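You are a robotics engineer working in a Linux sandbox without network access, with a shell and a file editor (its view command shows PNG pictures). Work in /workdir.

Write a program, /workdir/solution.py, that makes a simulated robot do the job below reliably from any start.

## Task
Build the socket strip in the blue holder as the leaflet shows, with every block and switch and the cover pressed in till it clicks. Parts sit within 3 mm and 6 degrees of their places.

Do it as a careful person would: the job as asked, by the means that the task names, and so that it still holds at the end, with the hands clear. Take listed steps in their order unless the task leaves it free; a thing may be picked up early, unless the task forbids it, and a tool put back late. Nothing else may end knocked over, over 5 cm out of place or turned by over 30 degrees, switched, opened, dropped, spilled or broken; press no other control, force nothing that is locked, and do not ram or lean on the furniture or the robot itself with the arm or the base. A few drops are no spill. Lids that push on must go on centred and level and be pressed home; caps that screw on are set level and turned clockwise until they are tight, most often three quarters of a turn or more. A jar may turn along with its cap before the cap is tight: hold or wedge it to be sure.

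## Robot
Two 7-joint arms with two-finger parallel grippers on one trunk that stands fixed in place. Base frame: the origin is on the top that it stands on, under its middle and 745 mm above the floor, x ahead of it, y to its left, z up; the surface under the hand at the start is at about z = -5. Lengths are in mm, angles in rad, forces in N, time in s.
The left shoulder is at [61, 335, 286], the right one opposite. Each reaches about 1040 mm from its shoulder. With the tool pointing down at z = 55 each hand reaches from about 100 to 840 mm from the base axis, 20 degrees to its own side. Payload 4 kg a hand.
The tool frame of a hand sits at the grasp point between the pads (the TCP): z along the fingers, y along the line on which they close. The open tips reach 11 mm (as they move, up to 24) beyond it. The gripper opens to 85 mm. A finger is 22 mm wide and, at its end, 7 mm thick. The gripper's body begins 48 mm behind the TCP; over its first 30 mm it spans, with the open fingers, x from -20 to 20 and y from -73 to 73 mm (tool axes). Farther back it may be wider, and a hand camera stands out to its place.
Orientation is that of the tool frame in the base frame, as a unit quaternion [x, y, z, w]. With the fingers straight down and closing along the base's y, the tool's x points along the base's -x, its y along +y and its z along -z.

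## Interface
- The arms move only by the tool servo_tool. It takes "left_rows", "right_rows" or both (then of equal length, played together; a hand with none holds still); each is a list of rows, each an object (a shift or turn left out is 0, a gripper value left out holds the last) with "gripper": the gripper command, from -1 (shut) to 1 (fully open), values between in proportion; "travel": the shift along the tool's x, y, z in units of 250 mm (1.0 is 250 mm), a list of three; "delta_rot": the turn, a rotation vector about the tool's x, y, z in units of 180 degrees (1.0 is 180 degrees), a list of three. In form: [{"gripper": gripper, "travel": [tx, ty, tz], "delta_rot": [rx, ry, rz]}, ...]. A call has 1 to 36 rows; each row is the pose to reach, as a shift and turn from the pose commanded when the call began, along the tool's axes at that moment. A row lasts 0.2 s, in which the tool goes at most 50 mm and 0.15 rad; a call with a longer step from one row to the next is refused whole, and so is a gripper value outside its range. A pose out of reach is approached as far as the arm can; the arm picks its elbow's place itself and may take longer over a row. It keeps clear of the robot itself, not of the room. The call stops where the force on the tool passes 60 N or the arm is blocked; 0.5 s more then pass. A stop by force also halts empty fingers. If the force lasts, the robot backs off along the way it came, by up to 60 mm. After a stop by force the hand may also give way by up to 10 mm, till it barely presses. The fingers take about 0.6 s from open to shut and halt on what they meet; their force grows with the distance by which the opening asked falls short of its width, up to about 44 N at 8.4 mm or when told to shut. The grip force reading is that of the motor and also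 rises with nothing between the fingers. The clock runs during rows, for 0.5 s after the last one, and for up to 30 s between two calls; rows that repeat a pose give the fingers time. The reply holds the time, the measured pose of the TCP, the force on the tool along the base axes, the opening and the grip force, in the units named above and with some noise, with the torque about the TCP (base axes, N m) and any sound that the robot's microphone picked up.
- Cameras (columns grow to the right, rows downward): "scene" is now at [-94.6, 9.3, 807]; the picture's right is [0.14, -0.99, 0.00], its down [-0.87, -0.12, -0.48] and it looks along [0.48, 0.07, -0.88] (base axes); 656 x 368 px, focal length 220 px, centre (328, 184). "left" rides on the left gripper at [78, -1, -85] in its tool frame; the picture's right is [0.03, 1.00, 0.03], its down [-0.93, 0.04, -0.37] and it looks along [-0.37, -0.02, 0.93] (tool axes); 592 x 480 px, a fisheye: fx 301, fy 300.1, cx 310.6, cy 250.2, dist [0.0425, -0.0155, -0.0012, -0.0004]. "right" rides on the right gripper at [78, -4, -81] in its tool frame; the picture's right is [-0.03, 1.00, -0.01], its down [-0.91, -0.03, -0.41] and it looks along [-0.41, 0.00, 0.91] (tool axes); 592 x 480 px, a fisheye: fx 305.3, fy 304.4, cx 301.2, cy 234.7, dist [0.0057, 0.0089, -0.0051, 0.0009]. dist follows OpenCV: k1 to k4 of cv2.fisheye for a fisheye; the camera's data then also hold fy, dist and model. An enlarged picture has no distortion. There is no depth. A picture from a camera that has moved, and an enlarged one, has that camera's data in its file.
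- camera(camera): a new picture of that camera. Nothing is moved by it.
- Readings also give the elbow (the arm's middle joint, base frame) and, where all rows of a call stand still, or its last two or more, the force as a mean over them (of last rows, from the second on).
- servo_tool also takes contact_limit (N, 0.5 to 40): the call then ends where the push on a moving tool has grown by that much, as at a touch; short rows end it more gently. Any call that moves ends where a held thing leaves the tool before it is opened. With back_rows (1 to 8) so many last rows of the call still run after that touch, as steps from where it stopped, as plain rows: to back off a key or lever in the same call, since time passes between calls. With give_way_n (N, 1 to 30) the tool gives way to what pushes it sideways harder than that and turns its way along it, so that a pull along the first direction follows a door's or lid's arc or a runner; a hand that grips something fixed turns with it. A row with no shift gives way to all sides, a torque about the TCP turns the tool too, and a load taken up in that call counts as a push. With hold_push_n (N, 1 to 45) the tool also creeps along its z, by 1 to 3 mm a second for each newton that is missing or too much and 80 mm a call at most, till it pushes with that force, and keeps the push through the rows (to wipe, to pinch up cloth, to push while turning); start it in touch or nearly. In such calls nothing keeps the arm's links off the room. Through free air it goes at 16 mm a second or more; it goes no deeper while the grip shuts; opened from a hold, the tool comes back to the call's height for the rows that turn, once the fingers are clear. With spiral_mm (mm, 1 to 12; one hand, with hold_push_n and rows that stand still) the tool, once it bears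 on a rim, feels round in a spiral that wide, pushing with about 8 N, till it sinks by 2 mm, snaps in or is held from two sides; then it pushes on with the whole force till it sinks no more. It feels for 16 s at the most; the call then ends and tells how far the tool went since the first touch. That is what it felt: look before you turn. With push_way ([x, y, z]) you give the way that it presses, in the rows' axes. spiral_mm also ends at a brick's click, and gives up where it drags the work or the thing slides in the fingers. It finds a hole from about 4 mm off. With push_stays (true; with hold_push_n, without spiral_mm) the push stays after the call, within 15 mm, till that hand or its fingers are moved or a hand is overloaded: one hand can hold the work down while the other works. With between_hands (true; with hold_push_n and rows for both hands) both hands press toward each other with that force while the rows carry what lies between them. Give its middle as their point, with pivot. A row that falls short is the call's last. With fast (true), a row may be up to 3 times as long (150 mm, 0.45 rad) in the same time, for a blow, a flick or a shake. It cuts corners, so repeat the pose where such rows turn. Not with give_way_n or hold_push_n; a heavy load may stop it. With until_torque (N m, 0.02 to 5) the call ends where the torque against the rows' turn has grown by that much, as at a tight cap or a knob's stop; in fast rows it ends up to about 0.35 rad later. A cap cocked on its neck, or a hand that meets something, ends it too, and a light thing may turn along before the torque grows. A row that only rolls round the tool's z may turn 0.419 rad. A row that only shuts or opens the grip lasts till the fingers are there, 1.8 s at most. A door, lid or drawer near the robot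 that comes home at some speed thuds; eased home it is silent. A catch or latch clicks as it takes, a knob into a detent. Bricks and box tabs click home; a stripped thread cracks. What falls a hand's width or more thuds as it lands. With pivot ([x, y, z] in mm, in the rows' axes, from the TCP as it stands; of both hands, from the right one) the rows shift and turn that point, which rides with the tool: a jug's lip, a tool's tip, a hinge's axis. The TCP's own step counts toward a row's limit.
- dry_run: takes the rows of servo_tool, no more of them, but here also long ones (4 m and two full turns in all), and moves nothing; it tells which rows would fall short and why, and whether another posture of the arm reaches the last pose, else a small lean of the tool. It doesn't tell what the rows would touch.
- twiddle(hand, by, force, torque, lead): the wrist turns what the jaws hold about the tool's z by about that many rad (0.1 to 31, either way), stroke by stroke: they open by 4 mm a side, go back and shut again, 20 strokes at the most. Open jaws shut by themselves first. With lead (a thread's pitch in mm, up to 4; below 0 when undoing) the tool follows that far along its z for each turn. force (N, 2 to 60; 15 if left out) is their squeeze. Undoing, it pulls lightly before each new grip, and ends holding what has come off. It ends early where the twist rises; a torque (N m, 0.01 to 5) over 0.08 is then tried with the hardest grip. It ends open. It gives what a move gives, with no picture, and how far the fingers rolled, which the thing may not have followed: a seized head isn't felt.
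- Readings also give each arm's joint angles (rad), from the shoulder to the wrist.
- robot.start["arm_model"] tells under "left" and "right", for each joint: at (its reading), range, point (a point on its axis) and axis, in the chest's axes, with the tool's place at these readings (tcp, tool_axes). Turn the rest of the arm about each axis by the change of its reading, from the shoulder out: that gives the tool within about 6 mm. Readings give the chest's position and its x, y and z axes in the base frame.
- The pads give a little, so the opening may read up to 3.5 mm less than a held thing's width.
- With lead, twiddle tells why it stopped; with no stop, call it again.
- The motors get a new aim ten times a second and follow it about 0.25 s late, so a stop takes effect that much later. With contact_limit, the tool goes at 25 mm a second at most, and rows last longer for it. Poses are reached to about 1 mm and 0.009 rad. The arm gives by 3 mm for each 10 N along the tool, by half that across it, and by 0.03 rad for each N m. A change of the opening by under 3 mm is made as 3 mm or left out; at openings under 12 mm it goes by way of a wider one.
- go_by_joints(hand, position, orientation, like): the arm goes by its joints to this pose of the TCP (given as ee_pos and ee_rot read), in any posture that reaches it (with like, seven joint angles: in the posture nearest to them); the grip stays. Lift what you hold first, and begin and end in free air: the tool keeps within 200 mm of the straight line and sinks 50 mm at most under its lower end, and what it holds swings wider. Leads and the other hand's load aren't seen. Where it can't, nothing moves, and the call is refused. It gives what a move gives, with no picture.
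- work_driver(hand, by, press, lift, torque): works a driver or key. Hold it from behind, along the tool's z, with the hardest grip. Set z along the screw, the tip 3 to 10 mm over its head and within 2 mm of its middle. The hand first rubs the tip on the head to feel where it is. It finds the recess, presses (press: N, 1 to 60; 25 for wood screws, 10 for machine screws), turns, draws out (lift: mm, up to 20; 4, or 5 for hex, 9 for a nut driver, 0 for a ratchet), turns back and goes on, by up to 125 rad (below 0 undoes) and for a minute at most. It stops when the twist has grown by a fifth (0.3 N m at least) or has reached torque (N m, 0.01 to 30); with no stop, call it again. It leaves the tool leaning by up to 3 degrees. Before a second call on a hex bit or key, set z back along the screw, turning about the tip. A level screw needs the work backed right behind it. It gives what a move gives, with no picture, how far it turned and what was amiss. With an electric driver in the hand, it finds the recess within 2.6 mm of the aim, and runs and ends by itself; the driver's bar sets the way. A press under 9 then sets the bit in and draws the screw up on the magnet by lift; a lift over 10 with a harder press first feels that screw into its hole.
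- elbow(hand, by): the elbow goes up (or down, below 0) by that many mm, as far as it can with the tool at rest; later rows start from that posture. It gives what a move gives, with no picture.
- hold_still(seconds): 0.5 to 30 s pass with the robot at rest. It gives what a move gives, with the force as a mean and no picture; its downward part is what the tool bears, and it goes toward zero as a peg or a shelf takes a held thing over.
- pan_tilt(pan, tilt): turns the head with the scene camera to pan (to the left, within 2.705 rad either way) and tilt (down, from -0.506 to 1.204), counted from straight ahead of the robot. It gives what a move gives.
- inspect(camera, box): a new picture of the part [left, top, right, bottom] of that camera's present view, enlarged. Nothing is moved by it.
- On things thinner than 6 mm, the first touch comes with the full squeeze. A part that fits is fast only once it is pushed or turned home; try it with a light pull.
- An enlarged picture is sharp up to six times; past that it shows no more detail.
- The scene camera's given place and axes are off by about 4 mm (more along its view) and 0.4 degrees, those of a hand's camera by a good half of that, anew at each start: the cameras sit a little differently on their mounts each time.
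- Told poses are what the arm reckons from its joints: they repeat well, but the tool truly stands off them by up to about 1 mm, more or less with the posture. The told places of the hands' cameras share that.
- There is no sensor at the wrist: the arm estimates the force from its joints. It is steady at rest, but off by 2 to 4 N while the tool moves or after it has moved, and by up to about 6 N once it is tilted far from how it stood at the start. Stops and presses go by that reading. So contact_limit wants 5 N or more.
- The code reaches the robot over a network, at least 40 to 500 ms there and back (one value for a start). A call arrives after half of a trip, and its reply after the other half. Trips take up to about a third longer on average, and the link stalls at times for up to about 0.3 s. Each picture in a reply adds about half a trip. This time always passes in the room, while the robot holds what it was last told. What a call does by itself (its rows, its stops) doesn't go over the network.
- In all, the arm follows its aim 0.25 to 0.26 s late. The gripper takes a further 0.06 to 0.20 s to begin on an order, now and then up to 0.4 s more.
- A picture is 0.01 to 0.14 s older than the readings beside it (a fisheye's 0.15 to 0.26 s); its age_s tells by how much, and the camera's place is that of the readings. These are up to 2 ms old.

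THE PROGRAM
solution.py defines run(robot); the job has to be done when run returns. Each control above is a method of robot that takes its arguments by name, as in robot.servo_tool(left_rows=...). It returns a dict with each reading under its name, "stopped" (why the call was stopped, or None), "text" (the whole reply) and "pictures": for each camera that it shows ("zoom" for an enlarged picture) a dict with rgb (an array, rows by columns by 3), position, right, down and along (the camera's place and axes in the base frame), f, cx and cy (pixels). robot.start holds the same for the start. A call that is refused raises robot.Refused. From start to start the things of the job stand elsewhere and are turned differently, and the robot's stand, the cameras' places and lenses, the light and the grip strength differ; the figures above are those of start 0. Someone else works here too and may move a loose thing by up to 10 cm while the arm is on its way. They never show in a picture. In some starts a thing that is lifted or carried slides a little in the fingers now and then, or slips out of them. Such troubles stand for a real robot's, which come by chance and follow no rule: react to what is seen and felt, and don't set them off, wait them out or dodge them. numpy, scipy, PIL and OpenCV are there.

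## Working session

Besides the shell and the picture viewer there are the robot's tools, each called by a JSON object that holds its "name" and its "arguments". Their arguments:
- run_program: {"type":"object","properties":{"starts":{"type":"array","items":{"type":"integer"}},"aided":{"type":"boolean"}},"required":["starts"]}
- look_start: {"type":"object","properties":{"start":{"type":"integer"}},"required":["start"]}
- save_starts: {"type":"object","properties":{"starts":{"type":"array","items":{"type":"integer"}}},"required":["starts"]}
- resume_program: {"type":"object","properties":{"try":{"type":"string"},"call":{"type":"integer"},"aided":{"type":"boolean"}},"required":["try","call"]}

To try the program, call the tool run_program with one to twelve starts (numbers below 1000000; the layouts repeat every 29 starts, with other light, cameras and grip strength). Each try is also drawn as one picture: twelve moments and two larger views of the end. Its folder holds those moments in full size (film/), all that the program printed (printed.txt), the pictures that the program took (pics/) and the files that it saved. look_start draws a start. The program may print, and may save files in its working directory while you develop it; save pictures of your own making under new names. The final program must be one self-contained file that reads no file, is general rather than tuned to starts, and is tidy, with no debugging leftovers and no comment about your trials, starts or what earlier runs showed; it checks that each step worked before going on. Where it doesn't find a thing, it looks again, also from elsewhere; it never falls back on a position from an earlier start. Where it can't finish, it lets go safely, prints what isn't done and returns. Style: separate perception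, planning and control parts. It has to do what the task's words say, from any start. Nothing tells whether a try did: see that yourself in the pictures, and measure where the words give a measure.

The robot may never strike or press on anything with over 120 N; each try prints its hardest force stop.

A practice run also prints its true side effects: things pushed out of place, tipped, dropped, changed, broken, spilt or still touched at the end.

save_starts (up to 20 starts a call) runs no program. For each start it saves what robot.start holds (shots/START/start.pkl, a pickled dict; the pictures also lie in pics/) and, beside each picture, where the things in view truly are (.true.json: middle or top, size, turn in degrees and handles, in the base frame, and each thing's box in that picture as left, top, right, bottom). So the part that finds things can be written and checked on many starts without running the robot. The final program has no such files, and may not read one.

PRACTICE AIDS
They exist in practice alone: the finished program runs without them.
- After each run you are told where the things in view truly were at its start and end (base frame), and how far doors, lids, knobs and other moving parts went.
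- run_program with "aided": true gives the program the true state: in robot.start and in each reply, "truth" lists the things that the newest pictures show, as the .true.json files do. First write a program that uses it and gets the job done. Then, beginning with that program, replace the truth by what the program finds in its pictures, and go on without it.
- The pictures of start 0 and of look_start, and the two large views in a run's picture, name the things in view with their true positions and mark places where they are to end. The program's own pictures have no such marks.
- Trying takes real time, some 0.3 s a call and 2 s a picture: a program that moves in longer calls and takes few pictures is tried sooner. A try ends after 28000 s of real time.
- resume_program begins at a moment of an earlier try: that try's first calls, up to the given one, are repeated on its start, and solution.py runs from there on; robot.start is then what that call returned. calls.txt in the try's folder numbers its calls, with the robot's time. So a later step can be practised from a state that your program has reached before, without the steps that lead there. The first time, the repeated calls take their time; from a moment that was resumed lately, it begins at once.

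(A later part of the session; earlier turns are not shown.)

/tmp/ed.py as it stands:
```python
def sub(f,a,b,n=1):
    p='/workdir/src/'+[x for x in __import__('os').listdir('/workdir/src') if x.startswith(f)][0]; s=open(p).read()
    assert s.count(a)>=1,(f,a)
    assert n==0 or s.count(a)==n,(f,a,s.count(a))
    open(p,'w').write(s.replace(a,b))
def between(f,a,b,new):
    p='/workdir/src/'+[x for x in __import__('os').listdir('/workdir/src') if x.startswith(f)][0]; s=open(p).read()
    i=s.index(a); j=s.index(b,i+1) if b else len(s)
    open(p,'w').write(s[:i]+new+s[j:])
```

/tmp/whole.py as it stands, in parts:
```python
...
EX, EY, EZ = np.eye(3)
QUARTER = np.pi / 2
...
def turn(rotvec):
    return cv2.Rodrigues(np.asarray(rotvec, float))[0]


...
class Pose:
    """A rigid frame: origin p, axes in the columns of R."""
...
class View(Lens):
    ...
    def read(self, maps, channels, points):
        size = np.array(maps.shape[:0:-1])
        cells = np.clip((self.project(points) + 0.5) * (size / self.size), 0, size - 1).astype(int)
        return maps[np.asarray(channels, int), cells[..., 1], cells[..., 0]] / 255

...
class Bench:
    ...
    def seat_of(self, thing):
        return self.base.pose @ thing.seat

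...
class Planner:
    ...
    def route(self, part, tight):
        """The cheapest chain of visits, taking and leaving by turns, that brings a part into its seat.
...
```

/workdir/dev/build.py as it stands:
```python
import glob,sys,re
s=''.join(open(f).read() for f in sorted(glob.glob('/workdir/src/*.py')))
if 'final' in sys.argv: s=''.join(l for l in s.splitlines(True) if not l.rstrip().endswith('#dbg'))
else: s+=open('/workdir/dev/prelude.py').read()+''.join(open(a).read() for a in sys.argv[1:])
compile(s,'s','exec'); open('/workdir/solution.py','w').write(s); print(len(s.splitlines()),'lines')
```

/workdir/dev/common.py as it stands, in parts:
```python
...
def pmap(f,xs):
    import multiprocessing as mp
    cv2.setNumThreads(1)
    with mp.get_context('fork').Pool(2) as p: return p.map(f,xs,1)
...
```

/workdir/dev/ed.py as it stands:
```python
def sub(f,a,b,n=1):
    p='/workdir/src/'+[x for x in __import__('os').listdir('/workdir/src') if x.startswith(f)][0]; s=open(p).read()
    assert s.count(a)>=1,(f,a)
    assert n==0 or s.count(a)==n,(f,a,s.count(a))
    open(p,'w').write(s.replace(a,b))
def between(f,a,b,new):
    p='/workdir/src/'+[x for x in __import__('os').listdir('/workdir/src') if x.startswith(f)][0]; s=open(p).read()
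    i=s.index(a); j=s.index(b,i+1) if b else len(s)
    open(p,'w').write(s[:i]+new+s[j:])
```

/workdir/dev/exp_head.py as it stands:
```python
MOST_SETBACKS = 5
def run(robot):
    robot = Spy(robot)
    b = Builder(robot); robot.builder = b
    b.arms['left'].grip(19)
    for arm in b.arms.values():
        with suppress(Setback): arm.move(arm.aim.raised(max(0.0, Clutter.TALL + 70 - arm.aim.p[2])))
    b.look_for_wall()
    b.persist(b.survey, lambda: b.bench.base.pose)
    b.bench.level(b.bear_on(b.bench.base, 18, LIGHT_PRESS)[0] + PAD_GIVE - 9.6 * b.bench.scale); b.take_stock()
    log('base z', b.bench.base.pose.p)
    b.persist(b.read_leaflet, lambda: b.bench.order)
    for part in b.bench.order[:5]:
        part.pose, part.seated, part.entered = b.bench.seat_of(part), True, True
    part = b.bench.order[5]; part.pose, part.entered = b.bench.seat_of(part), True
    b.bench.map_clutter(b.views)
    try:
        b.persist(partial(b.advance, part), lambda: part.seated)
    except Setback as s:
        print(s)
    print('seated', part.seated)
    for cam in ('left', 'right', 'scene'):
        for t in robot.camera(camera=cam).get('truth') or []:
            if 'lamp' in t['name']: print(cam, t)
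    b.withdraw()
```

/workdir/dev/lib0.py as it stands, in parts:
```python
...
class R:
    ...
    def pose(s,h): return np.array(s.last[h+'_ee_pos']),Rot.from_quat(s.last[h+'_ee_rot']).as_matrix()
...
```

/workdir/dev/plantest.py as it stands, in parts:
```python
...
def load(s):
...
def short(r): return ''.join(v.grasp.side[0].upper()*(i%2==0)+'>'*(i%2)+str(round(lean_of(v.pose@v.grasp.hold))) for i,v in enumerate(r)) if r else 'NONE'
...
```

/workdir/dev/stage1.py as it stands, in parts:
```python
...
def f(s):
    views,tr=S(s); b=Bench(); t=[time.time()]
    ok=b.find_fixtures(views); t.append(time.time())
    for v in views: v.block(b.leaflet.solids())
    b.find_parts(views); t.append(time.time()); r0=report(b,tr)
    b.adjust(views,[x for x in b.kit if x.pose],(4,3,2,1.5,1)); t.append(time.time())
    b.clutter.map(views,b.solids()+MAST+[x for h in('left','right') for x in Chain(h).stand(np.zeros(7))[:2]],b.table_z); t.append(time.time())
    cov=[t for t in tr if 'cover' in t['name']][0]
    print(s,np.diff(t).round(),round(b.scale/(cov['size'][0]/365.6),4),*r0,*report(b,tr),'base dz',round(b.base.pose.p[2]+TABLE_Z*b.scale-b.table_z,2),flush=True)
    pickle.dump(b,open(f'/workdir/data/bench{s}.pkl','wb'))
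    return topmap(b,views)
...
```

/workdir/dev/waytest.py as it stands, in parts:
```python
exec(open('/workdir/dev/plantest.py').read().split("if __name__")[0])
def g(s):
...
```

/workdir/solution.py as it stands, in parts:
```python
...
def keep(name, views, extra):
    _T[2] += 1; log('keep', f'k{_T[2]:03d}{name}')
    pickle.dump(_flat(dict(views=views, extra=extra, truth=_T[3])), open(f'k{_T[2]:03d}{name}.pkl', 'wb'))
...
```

```bash
cd /workdir && cat src/55_plan.py | cut -c1-200
```

```text
# ======================================================================
# Planning: grasps and carries
# ======================================================================

BEHIND_MAST = Box.between((-900, -15, -100), (-30, 15, 1500))
LEAST_ENTRY, GAP_BETWEEN_ARMS = 3.3, 8.0
PRESS_LEANS = (0, 7, -7, 14, -14, 20, -20, 27, -27, 34, -34, 40, -40)
ENTRY_DEPTHS = {"rail": 10.0, "cover": 8.0}
CARRY_COST, CHANGE_OF_HANDS_COST, TOPPLING_COST, AVERSION = 30.0, 12.0, 60.0, 20.0
MOST_STATES = 600

# Where the camera stands for a survey, where it looks and how the hand is turned; an idle arm waits at its last.
SURVEY_HEIGHT = 430.0
STATIONS = {"right": [((330, -60), (350, -110), 70), ((220, -130), (180, -70), -70),
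                      ((320, -380), (330, -300), -70), ((300, -600), (280, -420), 0)],
            "left": [((340, 130), (370, 130), -70), ((220, 130), (190, 80), 70), ((330, 400), (350, 380), 70),
                     ((340, 400), (290, 420), -60), ((240, 620), (240, 480), 0)]}

# How far the middle of the fingertips goes past a part's face, and by what share of a leaning pad's dip less.
BITES = ((12.0, 0.0), (6.5, 0.5), (4.0, 0.8))
LEAST_PATCH, PATCH_COST = 30.0, 700.0

# The angles of the fingers to a part's faces, each with the cosine from which on a face counts as met.
SLANTS = [*product((0, 10, 20, 27, 33, 40, 50, 57, 63, 70, 80), [0.7]), *product((27, 40, 50, 63), [0.4])]


class Grasp:
    """A way for one hand to hold a part; hold is the tool's pose in the part's frame.

    A tight grasp opens the fingers less and lets them brush past other things."""

    def __init__(self, side, hold, width, cost=0.0, tight=False):
        self.side, self.hold, self.width, self.cost, self.tight = side, hold, width, cost, tight
        self.opening, self.least_gap = (width + 5, 0.05) if tight else (max(width + 10, 13), 1.5)


class Visit:
    """A hand coming down to a part's pose with a grasp, from the posture q above it."""

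    def __init__(self, grasp, pose, q, into_seat=False):
        self.grasp, self.pose, self.q, self.into_seat = grasp, pose, q, into_seat

    def room(self, space, tool, least):
        """The clearance of the hand, open and shut, on its way down to a tool pose; -1 if under least."""
        gap = space.descent(tool, np.sign(self.q[5]), self.grasp.opening, least)
        return gap if gap < 0 else min(gap, space.descent(tool, np.sign(self.q[5]), self.grasp.width, least))


def grasps_of(shape, tight):
    """Grasps across each axis of a box-like part that leave room for the table; the less the pads cover, the dearer."""
    corners = np.concatenate([box.corners() for box in shape.solids])
    middle, half = (corners.max(0) + corners.min(0)) / 2, shape.half
    pad = grid(np.arange(0.5 - PAD_HALF_WIDTH, PAD_HALF_WIDTH), [0], -np.arange(0.5, 16)).reshape(-1, 3)
    offsets = shape.offsets() if shape.long else (0, 4.5, -4.5) + (7, -7) * int(shape.slender)
    for axis, sign, quarters, (angle, facing), (depth, share), offset in product(
            range(3), (1, -1), range(4), SLANTS, BITES if tight else BITES[:-1], offsets):
        closing, width = np.eye(3)[axis] * sign, np.ptp(corners[:, axis])
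        approach = turn(np.eye(3)[axis] * np.radians(90 * quarters + angle))[:, axis - 1]
        corner, met = PAD_HALF_WIDTH * np.sqrt(np.maximum(1 - approach ** 2, 0)), (np.abs(approach) > facing) & (half < 40)
        depths = np.minimum(depth - share * corner * (met.sum() == 1), 2 * half - 2.3 - corner)
        tips = np.where(met, np.sign(approach) * (depths - half), offset * EX)
        tips[axis] = middle[axis]
        if width < FULL_OPENING - 10 and offset in (0, tips[0]):
            R = np.array([np.cross(closing, approach), closing, approach]).T
            patch = (np.abs(tips + pad @ R.T) < np.maximum(half - CHAMFER, 0.5)).all(1).sum()
            if patch > LEAST_PATCH:
                cost = PATCH_COST / patch + (1, 0, 10)[axis] + (offset / 12) ** 2 + abs(offset) / 4
                yield from (Grasp(side, Pose(tips - approach * tip_reach(width), R), width, cost, tight) for side in SIDES)


def lean_of(tool):
    """The angle in degrees between the fingers and straight down."""
    return np.degrees(np.arccos(np.clip(-tool.R[2, 2], -1, 1)))


def effort(start, goal):
    return 2.0 * np.abs(goal - start).max() + stride(start, goal) / 600


def entry_height(part, scale):
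    """How far above its seat a part is when its foot is level with the rim of the base."""
    return RIM_Z * scale + part.shape.half[2] - part.seat.p[2]


class Planner:
    """Chooses hands, grasps and postures from the arms' present postures and what is on the bench."""

    def __init__(self, bench, arms):
        self.bench, self.arms = bench, arms
        self.shunned, self.out_of_reach = [], []

    @cached_property
    def waiting(self):
        return {side: self.station(side, *STATIONS[side][-1]) for side in SIDES}

    def station(self, side, eye, target, yaw):
        """The posture for a view of a survey, swung round the shoulder till it is well clear of the wall; or None."""
        arm, wall = self.arms[side], self.bench.wall
        q = arm.chain.posture(viewpoint(arm.mount, np.array([*eye, SURVEY_HEIGHT]), (*target, 0), np.radians(yaw)), 1)
        space = Space(arm.chain, [WALL.grown(20).placed(wall)], Clutter(), self.bench.table_z)
        swung = [q + angle * np.eye(7)[0] for angle in sorted(np.linspace(-1.6, 1.6, 33), key=abs) if q is not None]
        return next((q for q in swung if space.clearance(q, FULL_OPENING) > 10), None)

    def other(self, side):
        return self.arms[SIDES[side == "left"]]

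    def is_waiting(self, arm):
        return arm.tool.gap(arm.chain.tool(self.waiting[arm.side]))[0] < 10

    def space(self, side, but=(), other_q=None):
        """The room for one arm, with the other one waiting unless its posture is given."""
        other = self.other(side)
        solids = [Box(box.pose, box.half, box.radius + GAP_BETWEEN_ARMS)
                  for box in other.chain.solids(self.waiting[other.side] if other_q is None else other_q)]
        solids += [box.grown((2, 2, 0)) for part in self.bench.blocks if part.seated and part not in but
                   for box in part.solids()]
        solids += [*MAST, BEHIND_MAST, WALL.placed(self.bench.wall), *self.bench.solids(but)]
        return Space(self.arms[side].chain, solids, self.bench.clutter, self.bench.table_z)

    def postures(self, side, tool, after=None):
        """The postures that reach a tool pose, each with the cost of getting there now or after a visit."""
        if after and after.grasp.side == side:
            start, cost = after.q, 0.0
        else:
            start, cost = self.arms[side].q, CHANGE_OF_HANDS_COST * bool(after or not self.is_waiting(self.other(side)))
        found = (self.arms[side].chain.posture(tool, bend) for bend in (1, -1))
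        return [(cost + effort(start, q) + self.aversion(side, q), q) for q in found if q is not None and abs(q[5]) > 0.25]

    def shun(self, side, q):
        """Makes a posture dearer, so that another try goes about it in another way."""
        self.shunned.append((side, q))

    def aversion(self, side, q):
        return sum(AVERSION for whose, bad in self.shunned + self.out_of_reach * 10
                   if whose == side and np.abs(q[:len(bad)] - bad).max() < 0.12)

    def rests(self, part, space):
        """Poses in which a block can be set down on a free spot, near its way to the base."""
        if part.entered or part not in self.bench.blocks:
            return []
        spots, goal = self.bench.clutter.spots, self.bench.seat_of(part).p
        room = np.minimum(space.gaps(spots + 8 * EZ), space.gaps(spots + 60 * EZ))
        detour = np.linalg.norm(spots - part.pose.p, axis=1) + np.linalg.norm(spots - goal, axis=1)
        merit, chosen = np.minimum(room, 80) - 0.06 * detour, []
        for spot in spots[room > 38][np.argsort(-merit[room > 38])]:
            if len(chosen) < 10 and all(np.linalg.norm(spot - other) > 90 for other in chosen):
                chosen.append(spot)
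        faces = [Pose(R=self.bench.base.pose.R @ turn(axis * QUARTER)) for axis in (0 * EX, EX, -EX, EY, -EY)]
        return [rest for face in faces for spot in chosen
                for rest in yaws(45, rest=face.moved(spot).raised(np.abs(face.R[2]) @ part.shape.half))]

    def hazard(self, space, part, visit):
        """The cost of a visit's lack of room; infinite if the hand does not fit.

        Near tall things the way may have to lead high over them. A slender block may topple out of its seat's mouth
        unless the fingers have room to take it all the way in."""
        tool, least = visit.pose @ visit.grasp.hold, visit.grasp.least_gap / (1 + visit.into_seat)
        cost = max(0.0, 160 - space.gaps(visit.pose.p + [200 * EZ])[0]) / 6
        if visit.into_seat:
            cost = TOPPLING_COST * (part.shape.slender and visit.room(space, tool, least) < least)
            tool = tool.raised(entry_height(part, self.bench.scale) - LEAST_ENTRY)
        gap = visit.room(space, tool, least)
        return np.inf if gap < least else cost + max(0.0, 7 - gap) * (0.5 if visit.into_seat else 2)

    def visits(self, grasp, pose, after, into_seat=False):
        """The visits that a grasp allows to a pose, each with its cost."""
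        _, slant, down = pose.R[2] @ grasp.hold.R
        if abs(slant) < 0.65 and down < (-0.75 if into_seat else -0.4):
            tool = overhead(pose @ grasp.hold, self.bench.table_z)
            cost = (lean_of(tool) / 10) ** 2 * (5 if into_seat else 0.2 if down < -0.6 else 0.8)
            for travel, q in self.postures(grasp.side, tool, after):
                yield cost + (CARRY_COST + grasp.cost) / 2 + travel, Visit(grasp, pose, q, into_seat)

    def safe_visits(self, spaces, part, grasps, poses, into_seat):
        """The visits to some poses for which there is room, each with its cost, the cheapest first."""
        options = [(cost + self.hazard(spaces[grasp.side], part, visit), visit) for grasp, pose in product(grasps, poses)
                   for cost, visit in self.visits(grasp, pose, None, into_seat)]
        return sorted((option for option in options if option[0] < np.inf), key=lambda option: option[0])

    def route(self, part, tight):
        """The cheapest chain of visits, taking and leaving by turns, that brings a part into its seat.

        A stray block is first set down on the table, where it can be told which end is its top."""
        spaces = {side: self.space(side, [part]) for side in SIDES}
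        grasps, rests = list(grasps_of(part.shape, tight)), self.rests(part, spaces["left"])
        seats = yaws(180, rest=self.bench.seat_of(part))[part.kind == "cover":]
        last_costs = {visit.grasp: cost for cost, visit in reversed(self.safe_visits(spaces, part, grasps, seats, True))}

        def may_finish(chain):
            return chain[-1].grasp in last_costs and not (len(chain) == 1 and part.stray and rests)

        def next_visits(chain):
            last = chain[-1] if chain else None
            if len(chain) % 2:
                options = [(last.grasp, pose) for pose in rests + seats * may_finish(chain)]
            else:
                options = [(grasp, last.pose if last else part.pose) for grasp in grasps]
            return [step for grasp, pose in options for step in self.visits(grasp, pose, last, pose in seats)]

        def still_to_pay(chain):
            last = chain[-1]
            if last.into_seat or len(chain) % 2 and may_finish(chain):
                return 0.0 if last.into_seat else last_costs[last.grasp]
            if len(chain) % 2:
                carries = 1 + np.searchsorted((66, 156), lean_of(last.grasp.hold))
            else:
                carries = 1.5 - round(last.pose.R[2, 2])
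            return min(last_costs.values()) + 1.7 * CARRY_COST * carries

        order, done = count(), set()
        queue = [(0.0, next(order), 0.0, [], True)]
        while last_costs and queue and len(done) < MOST_STATES:
            _, _, cost, chain, checked = heappop(queue)
            state = chain and (chain[-1].grasp if len(chain) % 2 else chain[-1].pose) or None
            if state in done:
                continue
            if not checked:
                steps = [(self.hazard(spaces[chain[-1].grasp.side], part, chain[-1]), chain)]
            elif chain and chain[-1].into_seat:
                log('route',part,cost,len(done),[(v.grasp.side[0],round(lean_of(v.pose@v.grasp.hold)),round(v.grasp.width),int(v.grasp.cost),*v.pose.p[:2].round().astype(int).tolist()) for v in chain]
                return chain
            else:
                done.add(state)
                steps = [(extra, chain + [visit]) for extra, visit in next_visits(chain)]
            for extra, longer in steps:
                if extra < np.inf:
                    heappush(queue, (cost + extra + still_to_pay(longer), next(order), cost + extra, longer, not checked))
        return None

    def lowest(self, grasp, tool, heights):
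        """The first of some heights over a tool pose at which the fingers have room to let go, or None."""
        space = self.space(grasp.side)
        fingers = np.concatenate([box.surface(3) for opening in (grasp.width, grasp.opening)
                                  for box in finger_boxes(opening)[:4]])
        for height in heights:
            points = tool.raised(height)(fingers)
            if space.room(as_balls(points, 0)) > -1 and points[:, 2].min() > self.bench.table_z:
                return height
        return None

    def aside(self, visit, load, distance):
        """A tool pose up to a distance beside that of a visit, from which the camera sees past the hand's load."""
        space = self.space(visit.grasp.side)
        tool = space.chain.tool(visit.q)
        poses = [tool.moved(tool.R[:, 1] * distance * share) for share in (1, -1, 0.8, -0.8, 0.5, -0.5)]
        return next((pose for pose in poses if space.is_open(visit.q, pose, load)), tool)

    def press(self, thing):
        """The visit that presses on a thing in its seat with the fingertips, or None.

        On wide things they straddle the pockets. An arm that reaches far gives too much for a firm press."""
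        pose, options = self.bench.seat_of(thing), []
        spaces = {side: self.space(side, self.bench.kit) for side in SIDES}
        top = max(box.corners()[:, 2].max() for box in thing.shape.solids)
        width = 40 * self.bench.scale if thing in (self.bench.base, self.bench.cover) else 0.0
        rests = yaws(45 if thing in self.bench.blocks else 180)
        for side, rest, lean, offset in product(SIDES, rests, PRESS_LEANS, thing.shape.offsets()):
            R = rest.R @ turn(EY * np.radians(lean)) @ FINGERS_DOWN
            lowest = EZ * tip_reach(width) - EX * PAD_HALF_WIDTH * np.sign(lean and R[2, 0])
            grasp = Grasp(side, Pose(EX * offset + EZ * top - R @ lowest, R), width)
            reach = np.linalg.norm((pose.p - self.arms[side].chain.shoulder)[:2])
            strain = (lean / 10) ** 2 * 8 + (offset / 6) ** 2 + max(0.0, reach - 420) / 4 + 40 * abs(R[0, 1] * R[1, 1])
            options += [(cost + strain, Visit(grasp, pose, q))
                        for cost, q in self.postures(side, overhead(pose @ grasp.hold, self.bench.table_z))]
        for _, visit in sorted(options, key=lambda option: option[0]):
            if spaces[visit.grasp.side].descent(pose @ visit.grasp.hold, np.sign(visit.q[5]), width, 2.0) > 0:
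                log('press', visit.grasp.side, lean_of(visit.grasp.hold), visit.grasp.hold(FINGERTIPS))  #dbg
                return visit
        return None

    def outlook(self, point, sights):
        """Side and posture from which a camera sees a point from one of some offsets, unhindered if it can; or None."""
        options = []
        for side, sight, yaw in product(SIDES, sights, np.radians(range(0, 360, 45))):
            tool = viewpoint(self.arms[side].mount, point + sight, point, yaw)
            options += [(cost + lean_of(tool) / 20, side, q, sight) for cost, q in self.postures(side, tool)]
        for choosy, (_, side, q, sight) in product((True, False), sorted(options, key=lambda option: option[0])):
            space, stand = self.space(side), self.arms[side].chain.stand(q)
            ray = point + np.linspace(50 * unit(sight), sight, 30)
            if choosy and (space.gaps(ray).min() < 15 or any(box.grown(10).hides(ray[-1], ray[0]) for box in (*MAST, *stand))):
                continue
            if min(box.distance(ray).min() for box in stand) > 15 and space.clearance(q, FULL_OPENING) > 20:
                return side, q
        return None
```

```bash
cd /workdir && ls runs/076_start184 | head -30; grep -n "keep(" src/*.py | cut -c1-170; cat dev/plantest.py | head -40; cat dev/smoke.py | head -40
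```

```text
calls.txt
film
film.png
k001wall.pkl
k002survey.pkl
k003leaflet.pkl
k004base.pkl
k005base.pkl
k006base.pkl
k007survey.pkl
k008drop.pkl
k009survey.pkl
k010drop.pkl
k011survey.pkl
k012drop.pkl
k013survey.pkl
k014drop.pkl
log.txt
pics
printed.txt
solution.py
src/35_search.py:320:    keep('hold', views, (shape, hold))  #dbg
src/40_bench.py:237:        keep('confirm', views, (str(part), pose, self.scale, part.entered, self.rack.pose))  #dbg
src/40_bench.py:252:        keep('base', views, (shape, self.base.pose))  #dbg
src/70_build.py:119:            keep('wall', views, None)  #dbg
src/70_build.py:141:        keep('survey', self.views, self.bench)  #dbg
src/70_build.py:175:            keep('drop', views, (str(part), spot, self.bench))  #dbg
src/70_build.py:191:            keep('leaflet', [view], leaflet)  #dbg
exec(open('/workdir/dev/common.py').read())
class A:
    def __init__(s,h,m): s.side=h; s.chain=Chain(h); s.mount=m
    @property
    def tool(s): return s.chain.tool(s.q)
LOG=[]
def log(*a): LOG.append(a)
def load(s):
    b=pickle.load(open(f'/workdir/data/bench{s%29}.pkl','rb')); arms={h:A(h,b.mounts[h]) for h in SIDES}
    b.rescale(b.scale); P=Planner(b,arms); rng=np.random.default_rng(s)
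    for h in SIDES: arms[h].q=P.waiting[h]
    b.assign_seats(SWITCH_COLOURS); b.touched=True; b.clutter.spots=b.clutter.spots[b.clutter.spots[:,0]>20]
    for p in b.blocks: p.pose.p[2]=b.table_z+np.abs(p.pose.R[2])@p.shape.half
    if s>=29:
        if s>=290:
            g=Pose(np.array([rng.uniform(165,290),np.clip(b.base.pose.p[1]+rng.uniform(-20,60),100,440),b.base.pose.p[2]]),turn(EZ*np.radians(rng.uniform(-97,-83))))@b.base.pose.inverse()
            for t in [b.base,b.rack,b.cover,b.leaflet]+b.rails: t.pose=g@t.pose
        places=[p.pose.p*[1,1,0] for p in b.blocks]; rng.shuffle(places)
        for p in b.blocks: p.pose=None
        for p,c in zip(b.blocks,places):
            sp=P.space('left'); R=block_rests(p.shape)
            for k in range(999):
                r=R[rng.integers(12)] if rng.random()<(.8 if p.kind=='outlet' else .25) else R[rng.integers(12,len(R))]
                r=r.turned(EZ*rng.uniform(0,7)).moved(c+[*rng.normal(0,.5*k,2),b.table_z]); pts=p.shape.body.placed(r).surface(6)
                if sp.gaps(pts).min()>9 and r.p[0]>5 and min(x.distance(pts).min() for x in Chain('left').column)>25: break
            p.pose=r
    return b,P,arms
def short(r): return ''.join(v.grasp.side[0].upper()*(i%2==0)+'>'*(i%2)+str(round(lean_of(v.pose@v.grasp.hold))) for i,v in enumerate(r)) if r else 'NONE'
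def f(s):
    b,P,arms=load(s); out=[]; n=0; T=time.time(); right=0
    for p in b.order:
        t=time.time(); r=(P.route(p,False) or P.route(p,True)); t=time.time()-t; was=p.pose.p.round()
        if r: h=r[-1].grasp.side; arms[h].q=r[-1].q; P.other(h).q=P.waiting[P.other(h).side]; n+=len(r)//2
        p.pose=b.base.pose@p.seat; pr=P.press(p); p.seated=p.entered=True
        if pr: h=pr.grasp.side; arms[h].q=pr.q; P.other(h).q=P.waiting[P.other(h).side]; right+=h=='right'
        if not r or not pr or p.shape.slender or t>8 or len(r)>6 or 'v' in sys.argv: out.append(f"{p}{was[:2].astype(int) if not r else ''}:{short(r)}{'T'*bool(r and r[-1].grasp.tight)}[{r[-1].grasp.hold(FINGERTIPS)[0] if r else 0:.0f}]({t:.0f}s)p{pr and pr.grasp.side[0]}{pr and round(lean_of(pr.grasp.hold))}")
    print(s,b.base.pose.p[:2].round(),n,'carries',right,'right presses',f'{time.time()-T:.0f}s',' '.join(out),flush=True)
if __name__=='__main__':
    a=[int(a) for a in sys.argv[1:] if a!='v']; pmap(f,range(*a) if len(a)==2 else a)
# runs the hold fit and the entry test on every kind of part
exec(open('/workdir/dev/holdtest.py').read().split('def f(fn)')[0])
seen={}
for fn in sorted(glob.glob('/workdir/runs/062_start152/k*hold.pkl')+glob.glob('/workdir/runs/071*/k*hold.pkl')):
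    d=U(fn); V=d['views']
    for v in V: v.depths=v.depths.astype(np.float32)
    shape,h=d['extra']; k,sc=kind_of(shape); r=fit_hold(V,shape_of('red switch' if k=='switch' else k,sc),h)
    seen.setdefault(k,[]).append(round(float(r.gap(h)[0]),1) if r else None)
print(seen)
b=Bench(); b.rescale(1.03); b.base.pose=Pose((250,200,15),turn(EZ*1.5)); b.assign_seats(SWITCH_COLOURS)
for p in (b.order[0],b.order[2],b.order[5],b.order[-1]):
    out=[]
    for up,pitch,dx in ((0,0,0),(entry_height(p,b.scale)-2,0,0),(entry_height(p,b.scale)+1,0,0),(6,0.06,0),(6,0.3,5),(3,0,8)):
        p.pose=b.seat_of(p)@Pose((dx,0,up),turn(EY*pitch)); p.stray=True; p.entered=b.has_entered(p); out.append((int(p.entered),int(p.is_wedged())))
    print(p,out)
```

```bash
cd /workdir && python - <<'E'
exec(open('dev/ed.py').read())
sub('55', '''        faces = [Pose(R=self.bench.base.pose.R @ turn(axis * QUARTER)) for axis in (0 * EX, EX, -EX, EY, -EY)]
''', '''        tips = [0 * EX, EX, -EX, EY, -EY] + [2 * EX] * int(part.pose.R[2, 2] < -0.7)
        faces = [Pose(R=self.bench.base.pose.R @ turn(tip * QUARTER)) for tip in tips]
''')
E
cat > dev/headtest.py <<'E'
exec(open('/workdir/dev/plantest.py').read().split('def f(s)')[0])
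def f(s):
    if not os.path.exists(f'/workdir/data/bench{s}.pkl'): return
    b,P,arms=load(s); out=[]
    for p in b.order[:-1]:
        if p.kind=='lamp' or b.order.index(p)==2+s%13:
            p.pose=b.seat_of(p)@Pose(R=turn(EX*np.pi)); p.stray=True
            t=time.time(); r=P.route(p,False) or P.route(p,True); out.append(f"{p}:{short(r)}{'T'*bool(r and r[0].grasp.tight)}({time.time()-t:.0f}s)")
        p.pose=b.seat_of(p); p.seated=p.entered=True
    print(s,*out,flush=True)
pmap(f,range(0,16))
E
timeout 550 python dev/headtest.py
```

```text
multiprocessing.pool.RemoteTraceback: 
"""
Traceback (most recent call last):
  File "/workdir/dev/headtest.py", line 4, in f
    b,P,arms=load(s); out=[]
             ~~~~^^^
  File "<string>", line 11, in load
  File "/tmp/whole.py", line 1672, in waiting
    return {side: self.station(side, *STATIONS[side][-1]) for side in SIDES}
                  ~~~~~~~~~~~~^^^^^^^^^^^^^^^^^^^^^^^^^^^
  File "/tmp/whole.py", line 1676, in station
    arm, wall = self.arms[side], self.bench.wall
                                 ^^^^^^^^^^^^^^^
AttributeError: 'Bench' object has no attribute 'wall'
"""

The above exception was the direct cause of the following exception:

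Traceback (most recent call last):
  File "/workdir/dev/headtest.py", line 11, in <module>
    pmap(f,range(0,16))
    ~~~~^^^^^^^^^^^^^^^
  File "<string>", line 63, in pmap
AttributeError: 'Bench' object has no attribute 'wall'
```

```bash
cd /workdir && sed -i 's/    b.rescale(b.scale); P=Planner/    b.wall=wall_of(s); [setattr(t,"stray",False) for t in b.kit]; b.rescale(b.scale); P=Planner/' dev/plantest.py && timeout 550 python dev/headtest.py 2>&1 | tail -20
```

```text
0 mains:L40>50L40>50L10>10(10s) lamp:L0>0L50>40L40>50L0>0(19s)
1 fuse:L10>10L50>40L40>50L0>0(20s) lamp:L10>10L50>40L40>50L10>10(26s)
3 lamp:L63>27L40>50L0>0(15s)
2 breaker:L0>0L50>40L40>50L0>0(13s) lamp:L0>0L50>40L40>50L0>0(24s)
5 lamp:L63>27L63>27(39s) outlet:L40>50L40>50L0>0(14s)
4 lamp:L63>27R40>50R10>10(41s) outlet:L40>50R40>50R0>0(21s)
6 lamp:L33>33L50>40L40>50L33>33T(27s) outlet:L40>50L40>50R0>0(13s)
7 lamp:R0>0R50>40L40>50R0>0(43s) outlet:L40>50L40>50L0>0(9s)
8 lamp:L63>27R40>50R0>0T(80s) red switch:R0>0R50>40R40>50R0>0(10s)
9 lamp:L63>27L40>50R0>0(36s) yellow switch:NONE(46s)
10 lamp:L0>0L50>40L40>50L0>0(19s) green switch:L33>33L40>50L40>50L10>10T(26s)
11 lamp:R63>27R40>50R0>0(14s) blue switch:R27>27R50>40R40>50R0>0T(22s)
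```

```bash
cd /workdir && pkill -f headtest; python dev/build.py dev/exp_head.py
```

```text
2506 lines
```

{"name": "resume_program", "arguments": {"try": "074_start184", "call": 477, "aided": true}}

```text
start 184: the program ran to its end; ended at 1423 s after 272 calls; force stops 0; side effects: none; picture: runs/077_start184/film.png
truly, at the start (base frame, mm): brass contact rail middle [355.0, 378.0, 4.0], turned -95.0 degrees; brass contact rail middle [386.0, 375.0, 4.0], turned -95.0 degrees; mains connector middle [486.0, 607.0, 1.0], turned 168.0 degrees; fuse carrier middle [212.0, -124.0, -3.0], turned -5.0 degrees; overload breaker middle [352.0, 126.0, -1.0], turned 135.0 degrees; pilot lamp middle [318.0, 71.0, -3.0], turned -145.0 degrees; red rocker switch middle [283.0, 19.0, -2.0], turned -87.0 degrees; outlet block middle [394.0, 194.0, 7.0], turned -38.0 degrees; yellow rocker switch middle [260.0, 165.0, -2.0], turned -5.0 degrees; outlet block middle [228.0, 12.0, 7.0], turned -88.0 degrees; green rocker switch middle [204.0, 71.0, -2.0], turned 110.0 degrees; outlet block middle [141.0, -55.0, 7.0], turned -159.0 degrees; blue rocker switch middle [254.0, -74.0, -2.0], turned -121.0 degrees; outlet block middle [364.0, 31.0, 7.0], turned 48.0 degrees; charger block middle [400.0, 107.0, 0.0], turned -136.0 degrees; socket strip cover middle [478.0, 376.0, 6.0], turned -89.0 degrees
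truly, at the end (base frame, mm): brass contact rail middle [305.0, 382.0, 8.0], turned -95.0 degrees; brass contact rail middle [263.0, 386.0, 8.0], turned 85.0 degrees; mains connector middle [298.0, 536.0, 14.0], turned -95.0 degrees; fuse carrier middle [296.0, 516.0, 14.0], turned -96.0 degrees; overload breaker middle [294.0, 498.0, 16.0], turned -95.0 degrees; pilot lamp middle [293.0, 480.0, 14.0], turned 175.0 degrees; red rocker switch middle [283.0, 19.0, -2.0], turned -87.0 degrees; outlet block middle [394.0, 194.0, 7.0], turned -38.0 degrees; yellow rocker switch middle [260.0, 165.0, -2.0], turned -5.0 degrees; outlet block middle [228.0, 12.0, 7.0], turned -88.0 degrees; green rocker switch middle [204.0, 71.0, -2.0], turned 110.0 degrees; outlet block middle [141.0, -55.0, 7.0], turned -159.0 degrees; blue rocker switch middle [254.0, -74.0, -2.0], turned -121.0 degrees; outlet block middle [364.0, 31.0, 7.0], turned 48.0 degrees; charger block middle [400.0, 107.0, 0.0], turned -136.0 degrees; socket strip cover middle [478.0, 376.0, 6.0], turned -89.0 degrees
Trying again: the lamp does not click home.
seated True
left {'name': 'pilot lamp', 'centre': [293.0, 480.0, 14.0], 'size': [11.0, 11.0, 32.0], 'yaw': 175.0, 'tilt': 0, 'foot_top_z': [-2.0, 30.0]}
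right {'name': 'pilot lamp', 'centre': [293.0, 480.0, 14.0], 'size': [11.0, 11.0, 32.0], 'yaw': 175.0, 'tilt': 0, 'foot_top_z': [-2.0, 30.0]}
scene {'name': 'pilot lamp', 'centre': [293.0, 480.0, 14.0], 'size': [11.0, 11.0, 32.0], 'yaw': 175.0, 'tilt': 0, 'foot_top_z': [-2.0, 30.0]}
```

```bash
cd /workdir && grep -v "push \|keep " runs/077_start184/log.txt | cut -c1-200 | sed -n '18,70p'; python dev/build.py && timeout 300 python dev/smoke.py | cut -c1-150; python dev/build.py final && python dev/lint.py | cut -c1-120; awk 'length>125{print FILENAME": "FNR": "length}' solution.py
```

```text
[1050 281 c116] proud -1.67
[1050 281 c116] SETBACK the lamp does not click home
[1050 281 c116] -- lamp
[1130 349 c145] bench 93.29 -8.61 [('base', [283.9, 383.7, 8.5]), ('rack', [370.8, 376.9, -2.9]), ('rail', [263.2, 385.8, 8.1]), ('rail', [304.5, 382.2, 8.1]), ('mains', [297.3, 537.0, 14.6]), ('fuse'
[1155 378 c161] strays 2146 [1.17, 0.83, 0.82, 0.79, 0.78, 0.78, 0.78, 0.77]
[1155 378 c161] stray lamp 4 [292.06 480.49  14.49] [-0.    0.03 -1.  ] True
[1155 378 c161] blank False [inf, inf, inf, inf]
[1155 382 c161] -- lamp
[1155 406 c161] route lamp 294.73 264 [('r', 25, 11, 15, 292, 480), ('r', 27, 11, 15, 128, 196), ('l', 50, 11, 11, 128, 196), ('l', 40, 11, 11, 92, 556), ('l', 40, 11, 11, 92, 556), ('l', 50, 11, 11, 
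[1199 428 c167] blank False [inf]
[1199 428 c167] confirm lamp 1 0.86 [ 0.37 -0.33  0.  ] 0.08 False at [292.44 480.16  14.49]
[1206 432 c172] grip 11.2 11.2
[1213 442 c176] hold [(0.7, [-0.1, -0.2, -0.0], 2.8), (0.72, [-0.8, 0.0, -3.8], -6.7)]
[1221 450 c181] -- lamp
[1226 455 c185] faces [(0.88, 0.79, 1), (0.87, 0.79, 89), (0.68, 0.71, 180)]
[1226 455 c185] blank False [inf]
[1226 455 c185] confirm lamp 1 0.91 [-3.54  3.84 -0.  ] 1.27 False at [124.46 199.84   7.25]
[1249 470 c196] faces [(0.74, 0.67, 2), (0.73, 0.67, 88), (0.64, 0.65, 180)]
[1249 470 c196] blank False [inf, inf]
[1249 470 c196] confirm lamp 2 0.81 [-1.37  1.18 -0.  ] 2.2 False at [123.09 201.02   7.25]
[1249 470 c196] -- lamp
[1249 483 c196] route lamp 180.82 124 [('l', 50, 11, 11, 123, 201), ('l', 40, 11, 11, 56, 520), ('l', 40, 11, 11, 56, 520), ('l', 50, 11, 11, 164, 556), ('l', 10, 11, 8, 164, 556), ('l', 10, 11, 8, 29
[1277 501 c203] faces [(0.76, 0.56, 1), (0.56, 0.56, 89), (0.42, 0.48, 180)]
[1277 501 c203] blank False [inf]
[1277 501 c203] confirm lamp 1 0.85 [ 0.7  -0.48 -0.  ] 1.02 True at [123.79 200.54   7.25]
[1286 508 c210] grip 11.2 11.2
[1319 551 c216] hold [(0.89, [-0.3, -0.1, -0.4], -0.2), (0.8, [0.2, -0.1, -1.0], -0.1)]
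[1328 560 c222] -- lamp
[1328 566 c222] route lamp 111.64 26 [('l', 40, 11, 11, 56, 520), ('l', 50, 11, 11, 164, 592), ('l', 0, 11, 8, 164, 592), ('l', 0, 11, 8, 292, 480)]
[1340 574 c226] faces [(1.16, 0.82, 0), (0.96, 0.82, 90), (0.84, 0.82, 180)]
[1340 574 c226] blank False [0.139]
[1340 574 c226] confirm lamp 1 0.86 [-0.99 -0.41 -0.  ] 0.34 True at [ 55.01 519.59  -3.01]
[1349 581 c233] grip 11.2 11.2
[1362 597 c240] hold [(0.94, [-0.3, -0.0, -0.4], 0.1), (0.87, [0.2, -0.0, -1.0], 0.2)]
[1369 605 c245] -- lamp
[1369 609 c245] route lamp 49.55 2 [('l', 0, 11, 8, 164, 592), ('l', 0, 11, 8, 292, 480)]
[1384 620 c252] faces [(1.16, 0.78, 0), (0.96, 0.78, 90), (0.77, 0.77, 180)]
[1384 620 c252] blank False [0.129]
[1384 620 c252] confirm lamp 1 0.82 [-0.69  0.49 -0.  ] 0.4 True at [163.31 592.49   7.25]
[1390 624 c256] grip 11.2 11.2
[1396 631 c260] hold [(0.89, [-0.0, -0.2, -0.0], 0.0), (0.83, [0.2, -0.2, -0.4], -0.1)]
[1397 633 c262] base 1 0.47 [0.01 0.79 0.  ] -94.87 at [283.91 384.49   8.46]
[1403 639 c265] insert 11.02 4.02 [ 0.1  -0.42  5.71]
[1413 657 c266] EVENT servo_tool stopped in row 2 (left hand): it sank and bears again, or is held from two sides; the commanded pose is now the measured one snap
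[1413 657 c266] groped [ 0.2  -1.82  0.21] True
2481 lines
{'rail': [0.1, 0.1], 'mains': [0.6, 0.6], 'fuse': [0.5, 0.3, 0.1], 'breaker': [0.2, 0.8], 'lamp': [0.4, 0.3], 'outlet': [0.6, 0.9, 0.3, 1.3], 'switch'
rail [(1, 0), (1, 0), (0, 0), (0, 0), (0, 0), (0, 0)]
mains [(1, 0), (1, 0), (0, 0), (1, 0), (1, 1), (0, 0)]
lamp [(1, 0), (1, 0), (0, 0), (1, 0), (1, 1), (0, 0)]
cover [(1, 0), (1, 0), (0, 0), (0, 0), (0, 0), (0, 0)]
2415 lines
never loaded: ['run']
longest 128 comments: ['# Geometry', '# Models: the robot', '# Models: the kit (nominal sizes in mm; its true scale is m
solution.py: 1845: 127
solution.py: 2193: 128
```

```bash
cd /workdir && sed -n '1845p;2193p' solution.py && rm -rf /tmp/src_078 && cp -r src /tmp/src_078 && cp solution.py /tmp/solution_078.py && grep -c "dbg\|keep(\|pickle\|truth" solution.py; tail -32 solution.py
```

```text
            if choosy and (space.gaps(ray).min() < 15 or any(box.grown(10).hides(ray[-1], ray[0]) for box in (*MAST, *stand))):
                    views += self.look_from(spot, sights_round(way(EX + EY), (0, 25, -25), (60, 72), (280, 340)), SEARCH_RADIUS)
0
        try:
            self.lower(arm, tool.raised(height))
            return arm.push(force, height - LEAST_PROUD).p[2] - tool.p[2], arm.clicked
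        finally:
            self.raise_hands()

    def press(self, part):
        """Presses a part home, harder and harder till it clicks; a rail only has to lie on the floor of its slot.

        A part that is down without a click may stand on its head, so it counts only once a search has found it upright."""
        for tries_left in (2, 1, 0):
            with suppress(Setback):
                force = FAIR_PRESS if part in self.bench.rails and tries_left == 2 else FIRM_PRESS
                proud, clicked = self.bear_on(part, entry_height(part, self.bench.scale) + 1, force)
                if proud < LEAST_PROUD:
                    break
                if proud < MOST_PROUD + clicked and (clicked or part in self.bench.rails or part.stray and not tries_left):
                    part.pose, part.seated = self.bench.seat_of(part), True
                    return
        part.lose(self.bench.seat_of(part))
        raise Setback(f"the {part} does not click home")


def run(robot):
    builder = Builder(robot)
    try:
        builder.build()
    except (Setback, robot.Refused) as trouble:
        print(f"Stopped: {trouble}.")
    builder.withdraw()
    missing = [str(part) for part in builder.bench.parts if not part.seated]
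    print(f"Not done: {', '.join(missing)}." if missing else "The socket strip is built.")
```

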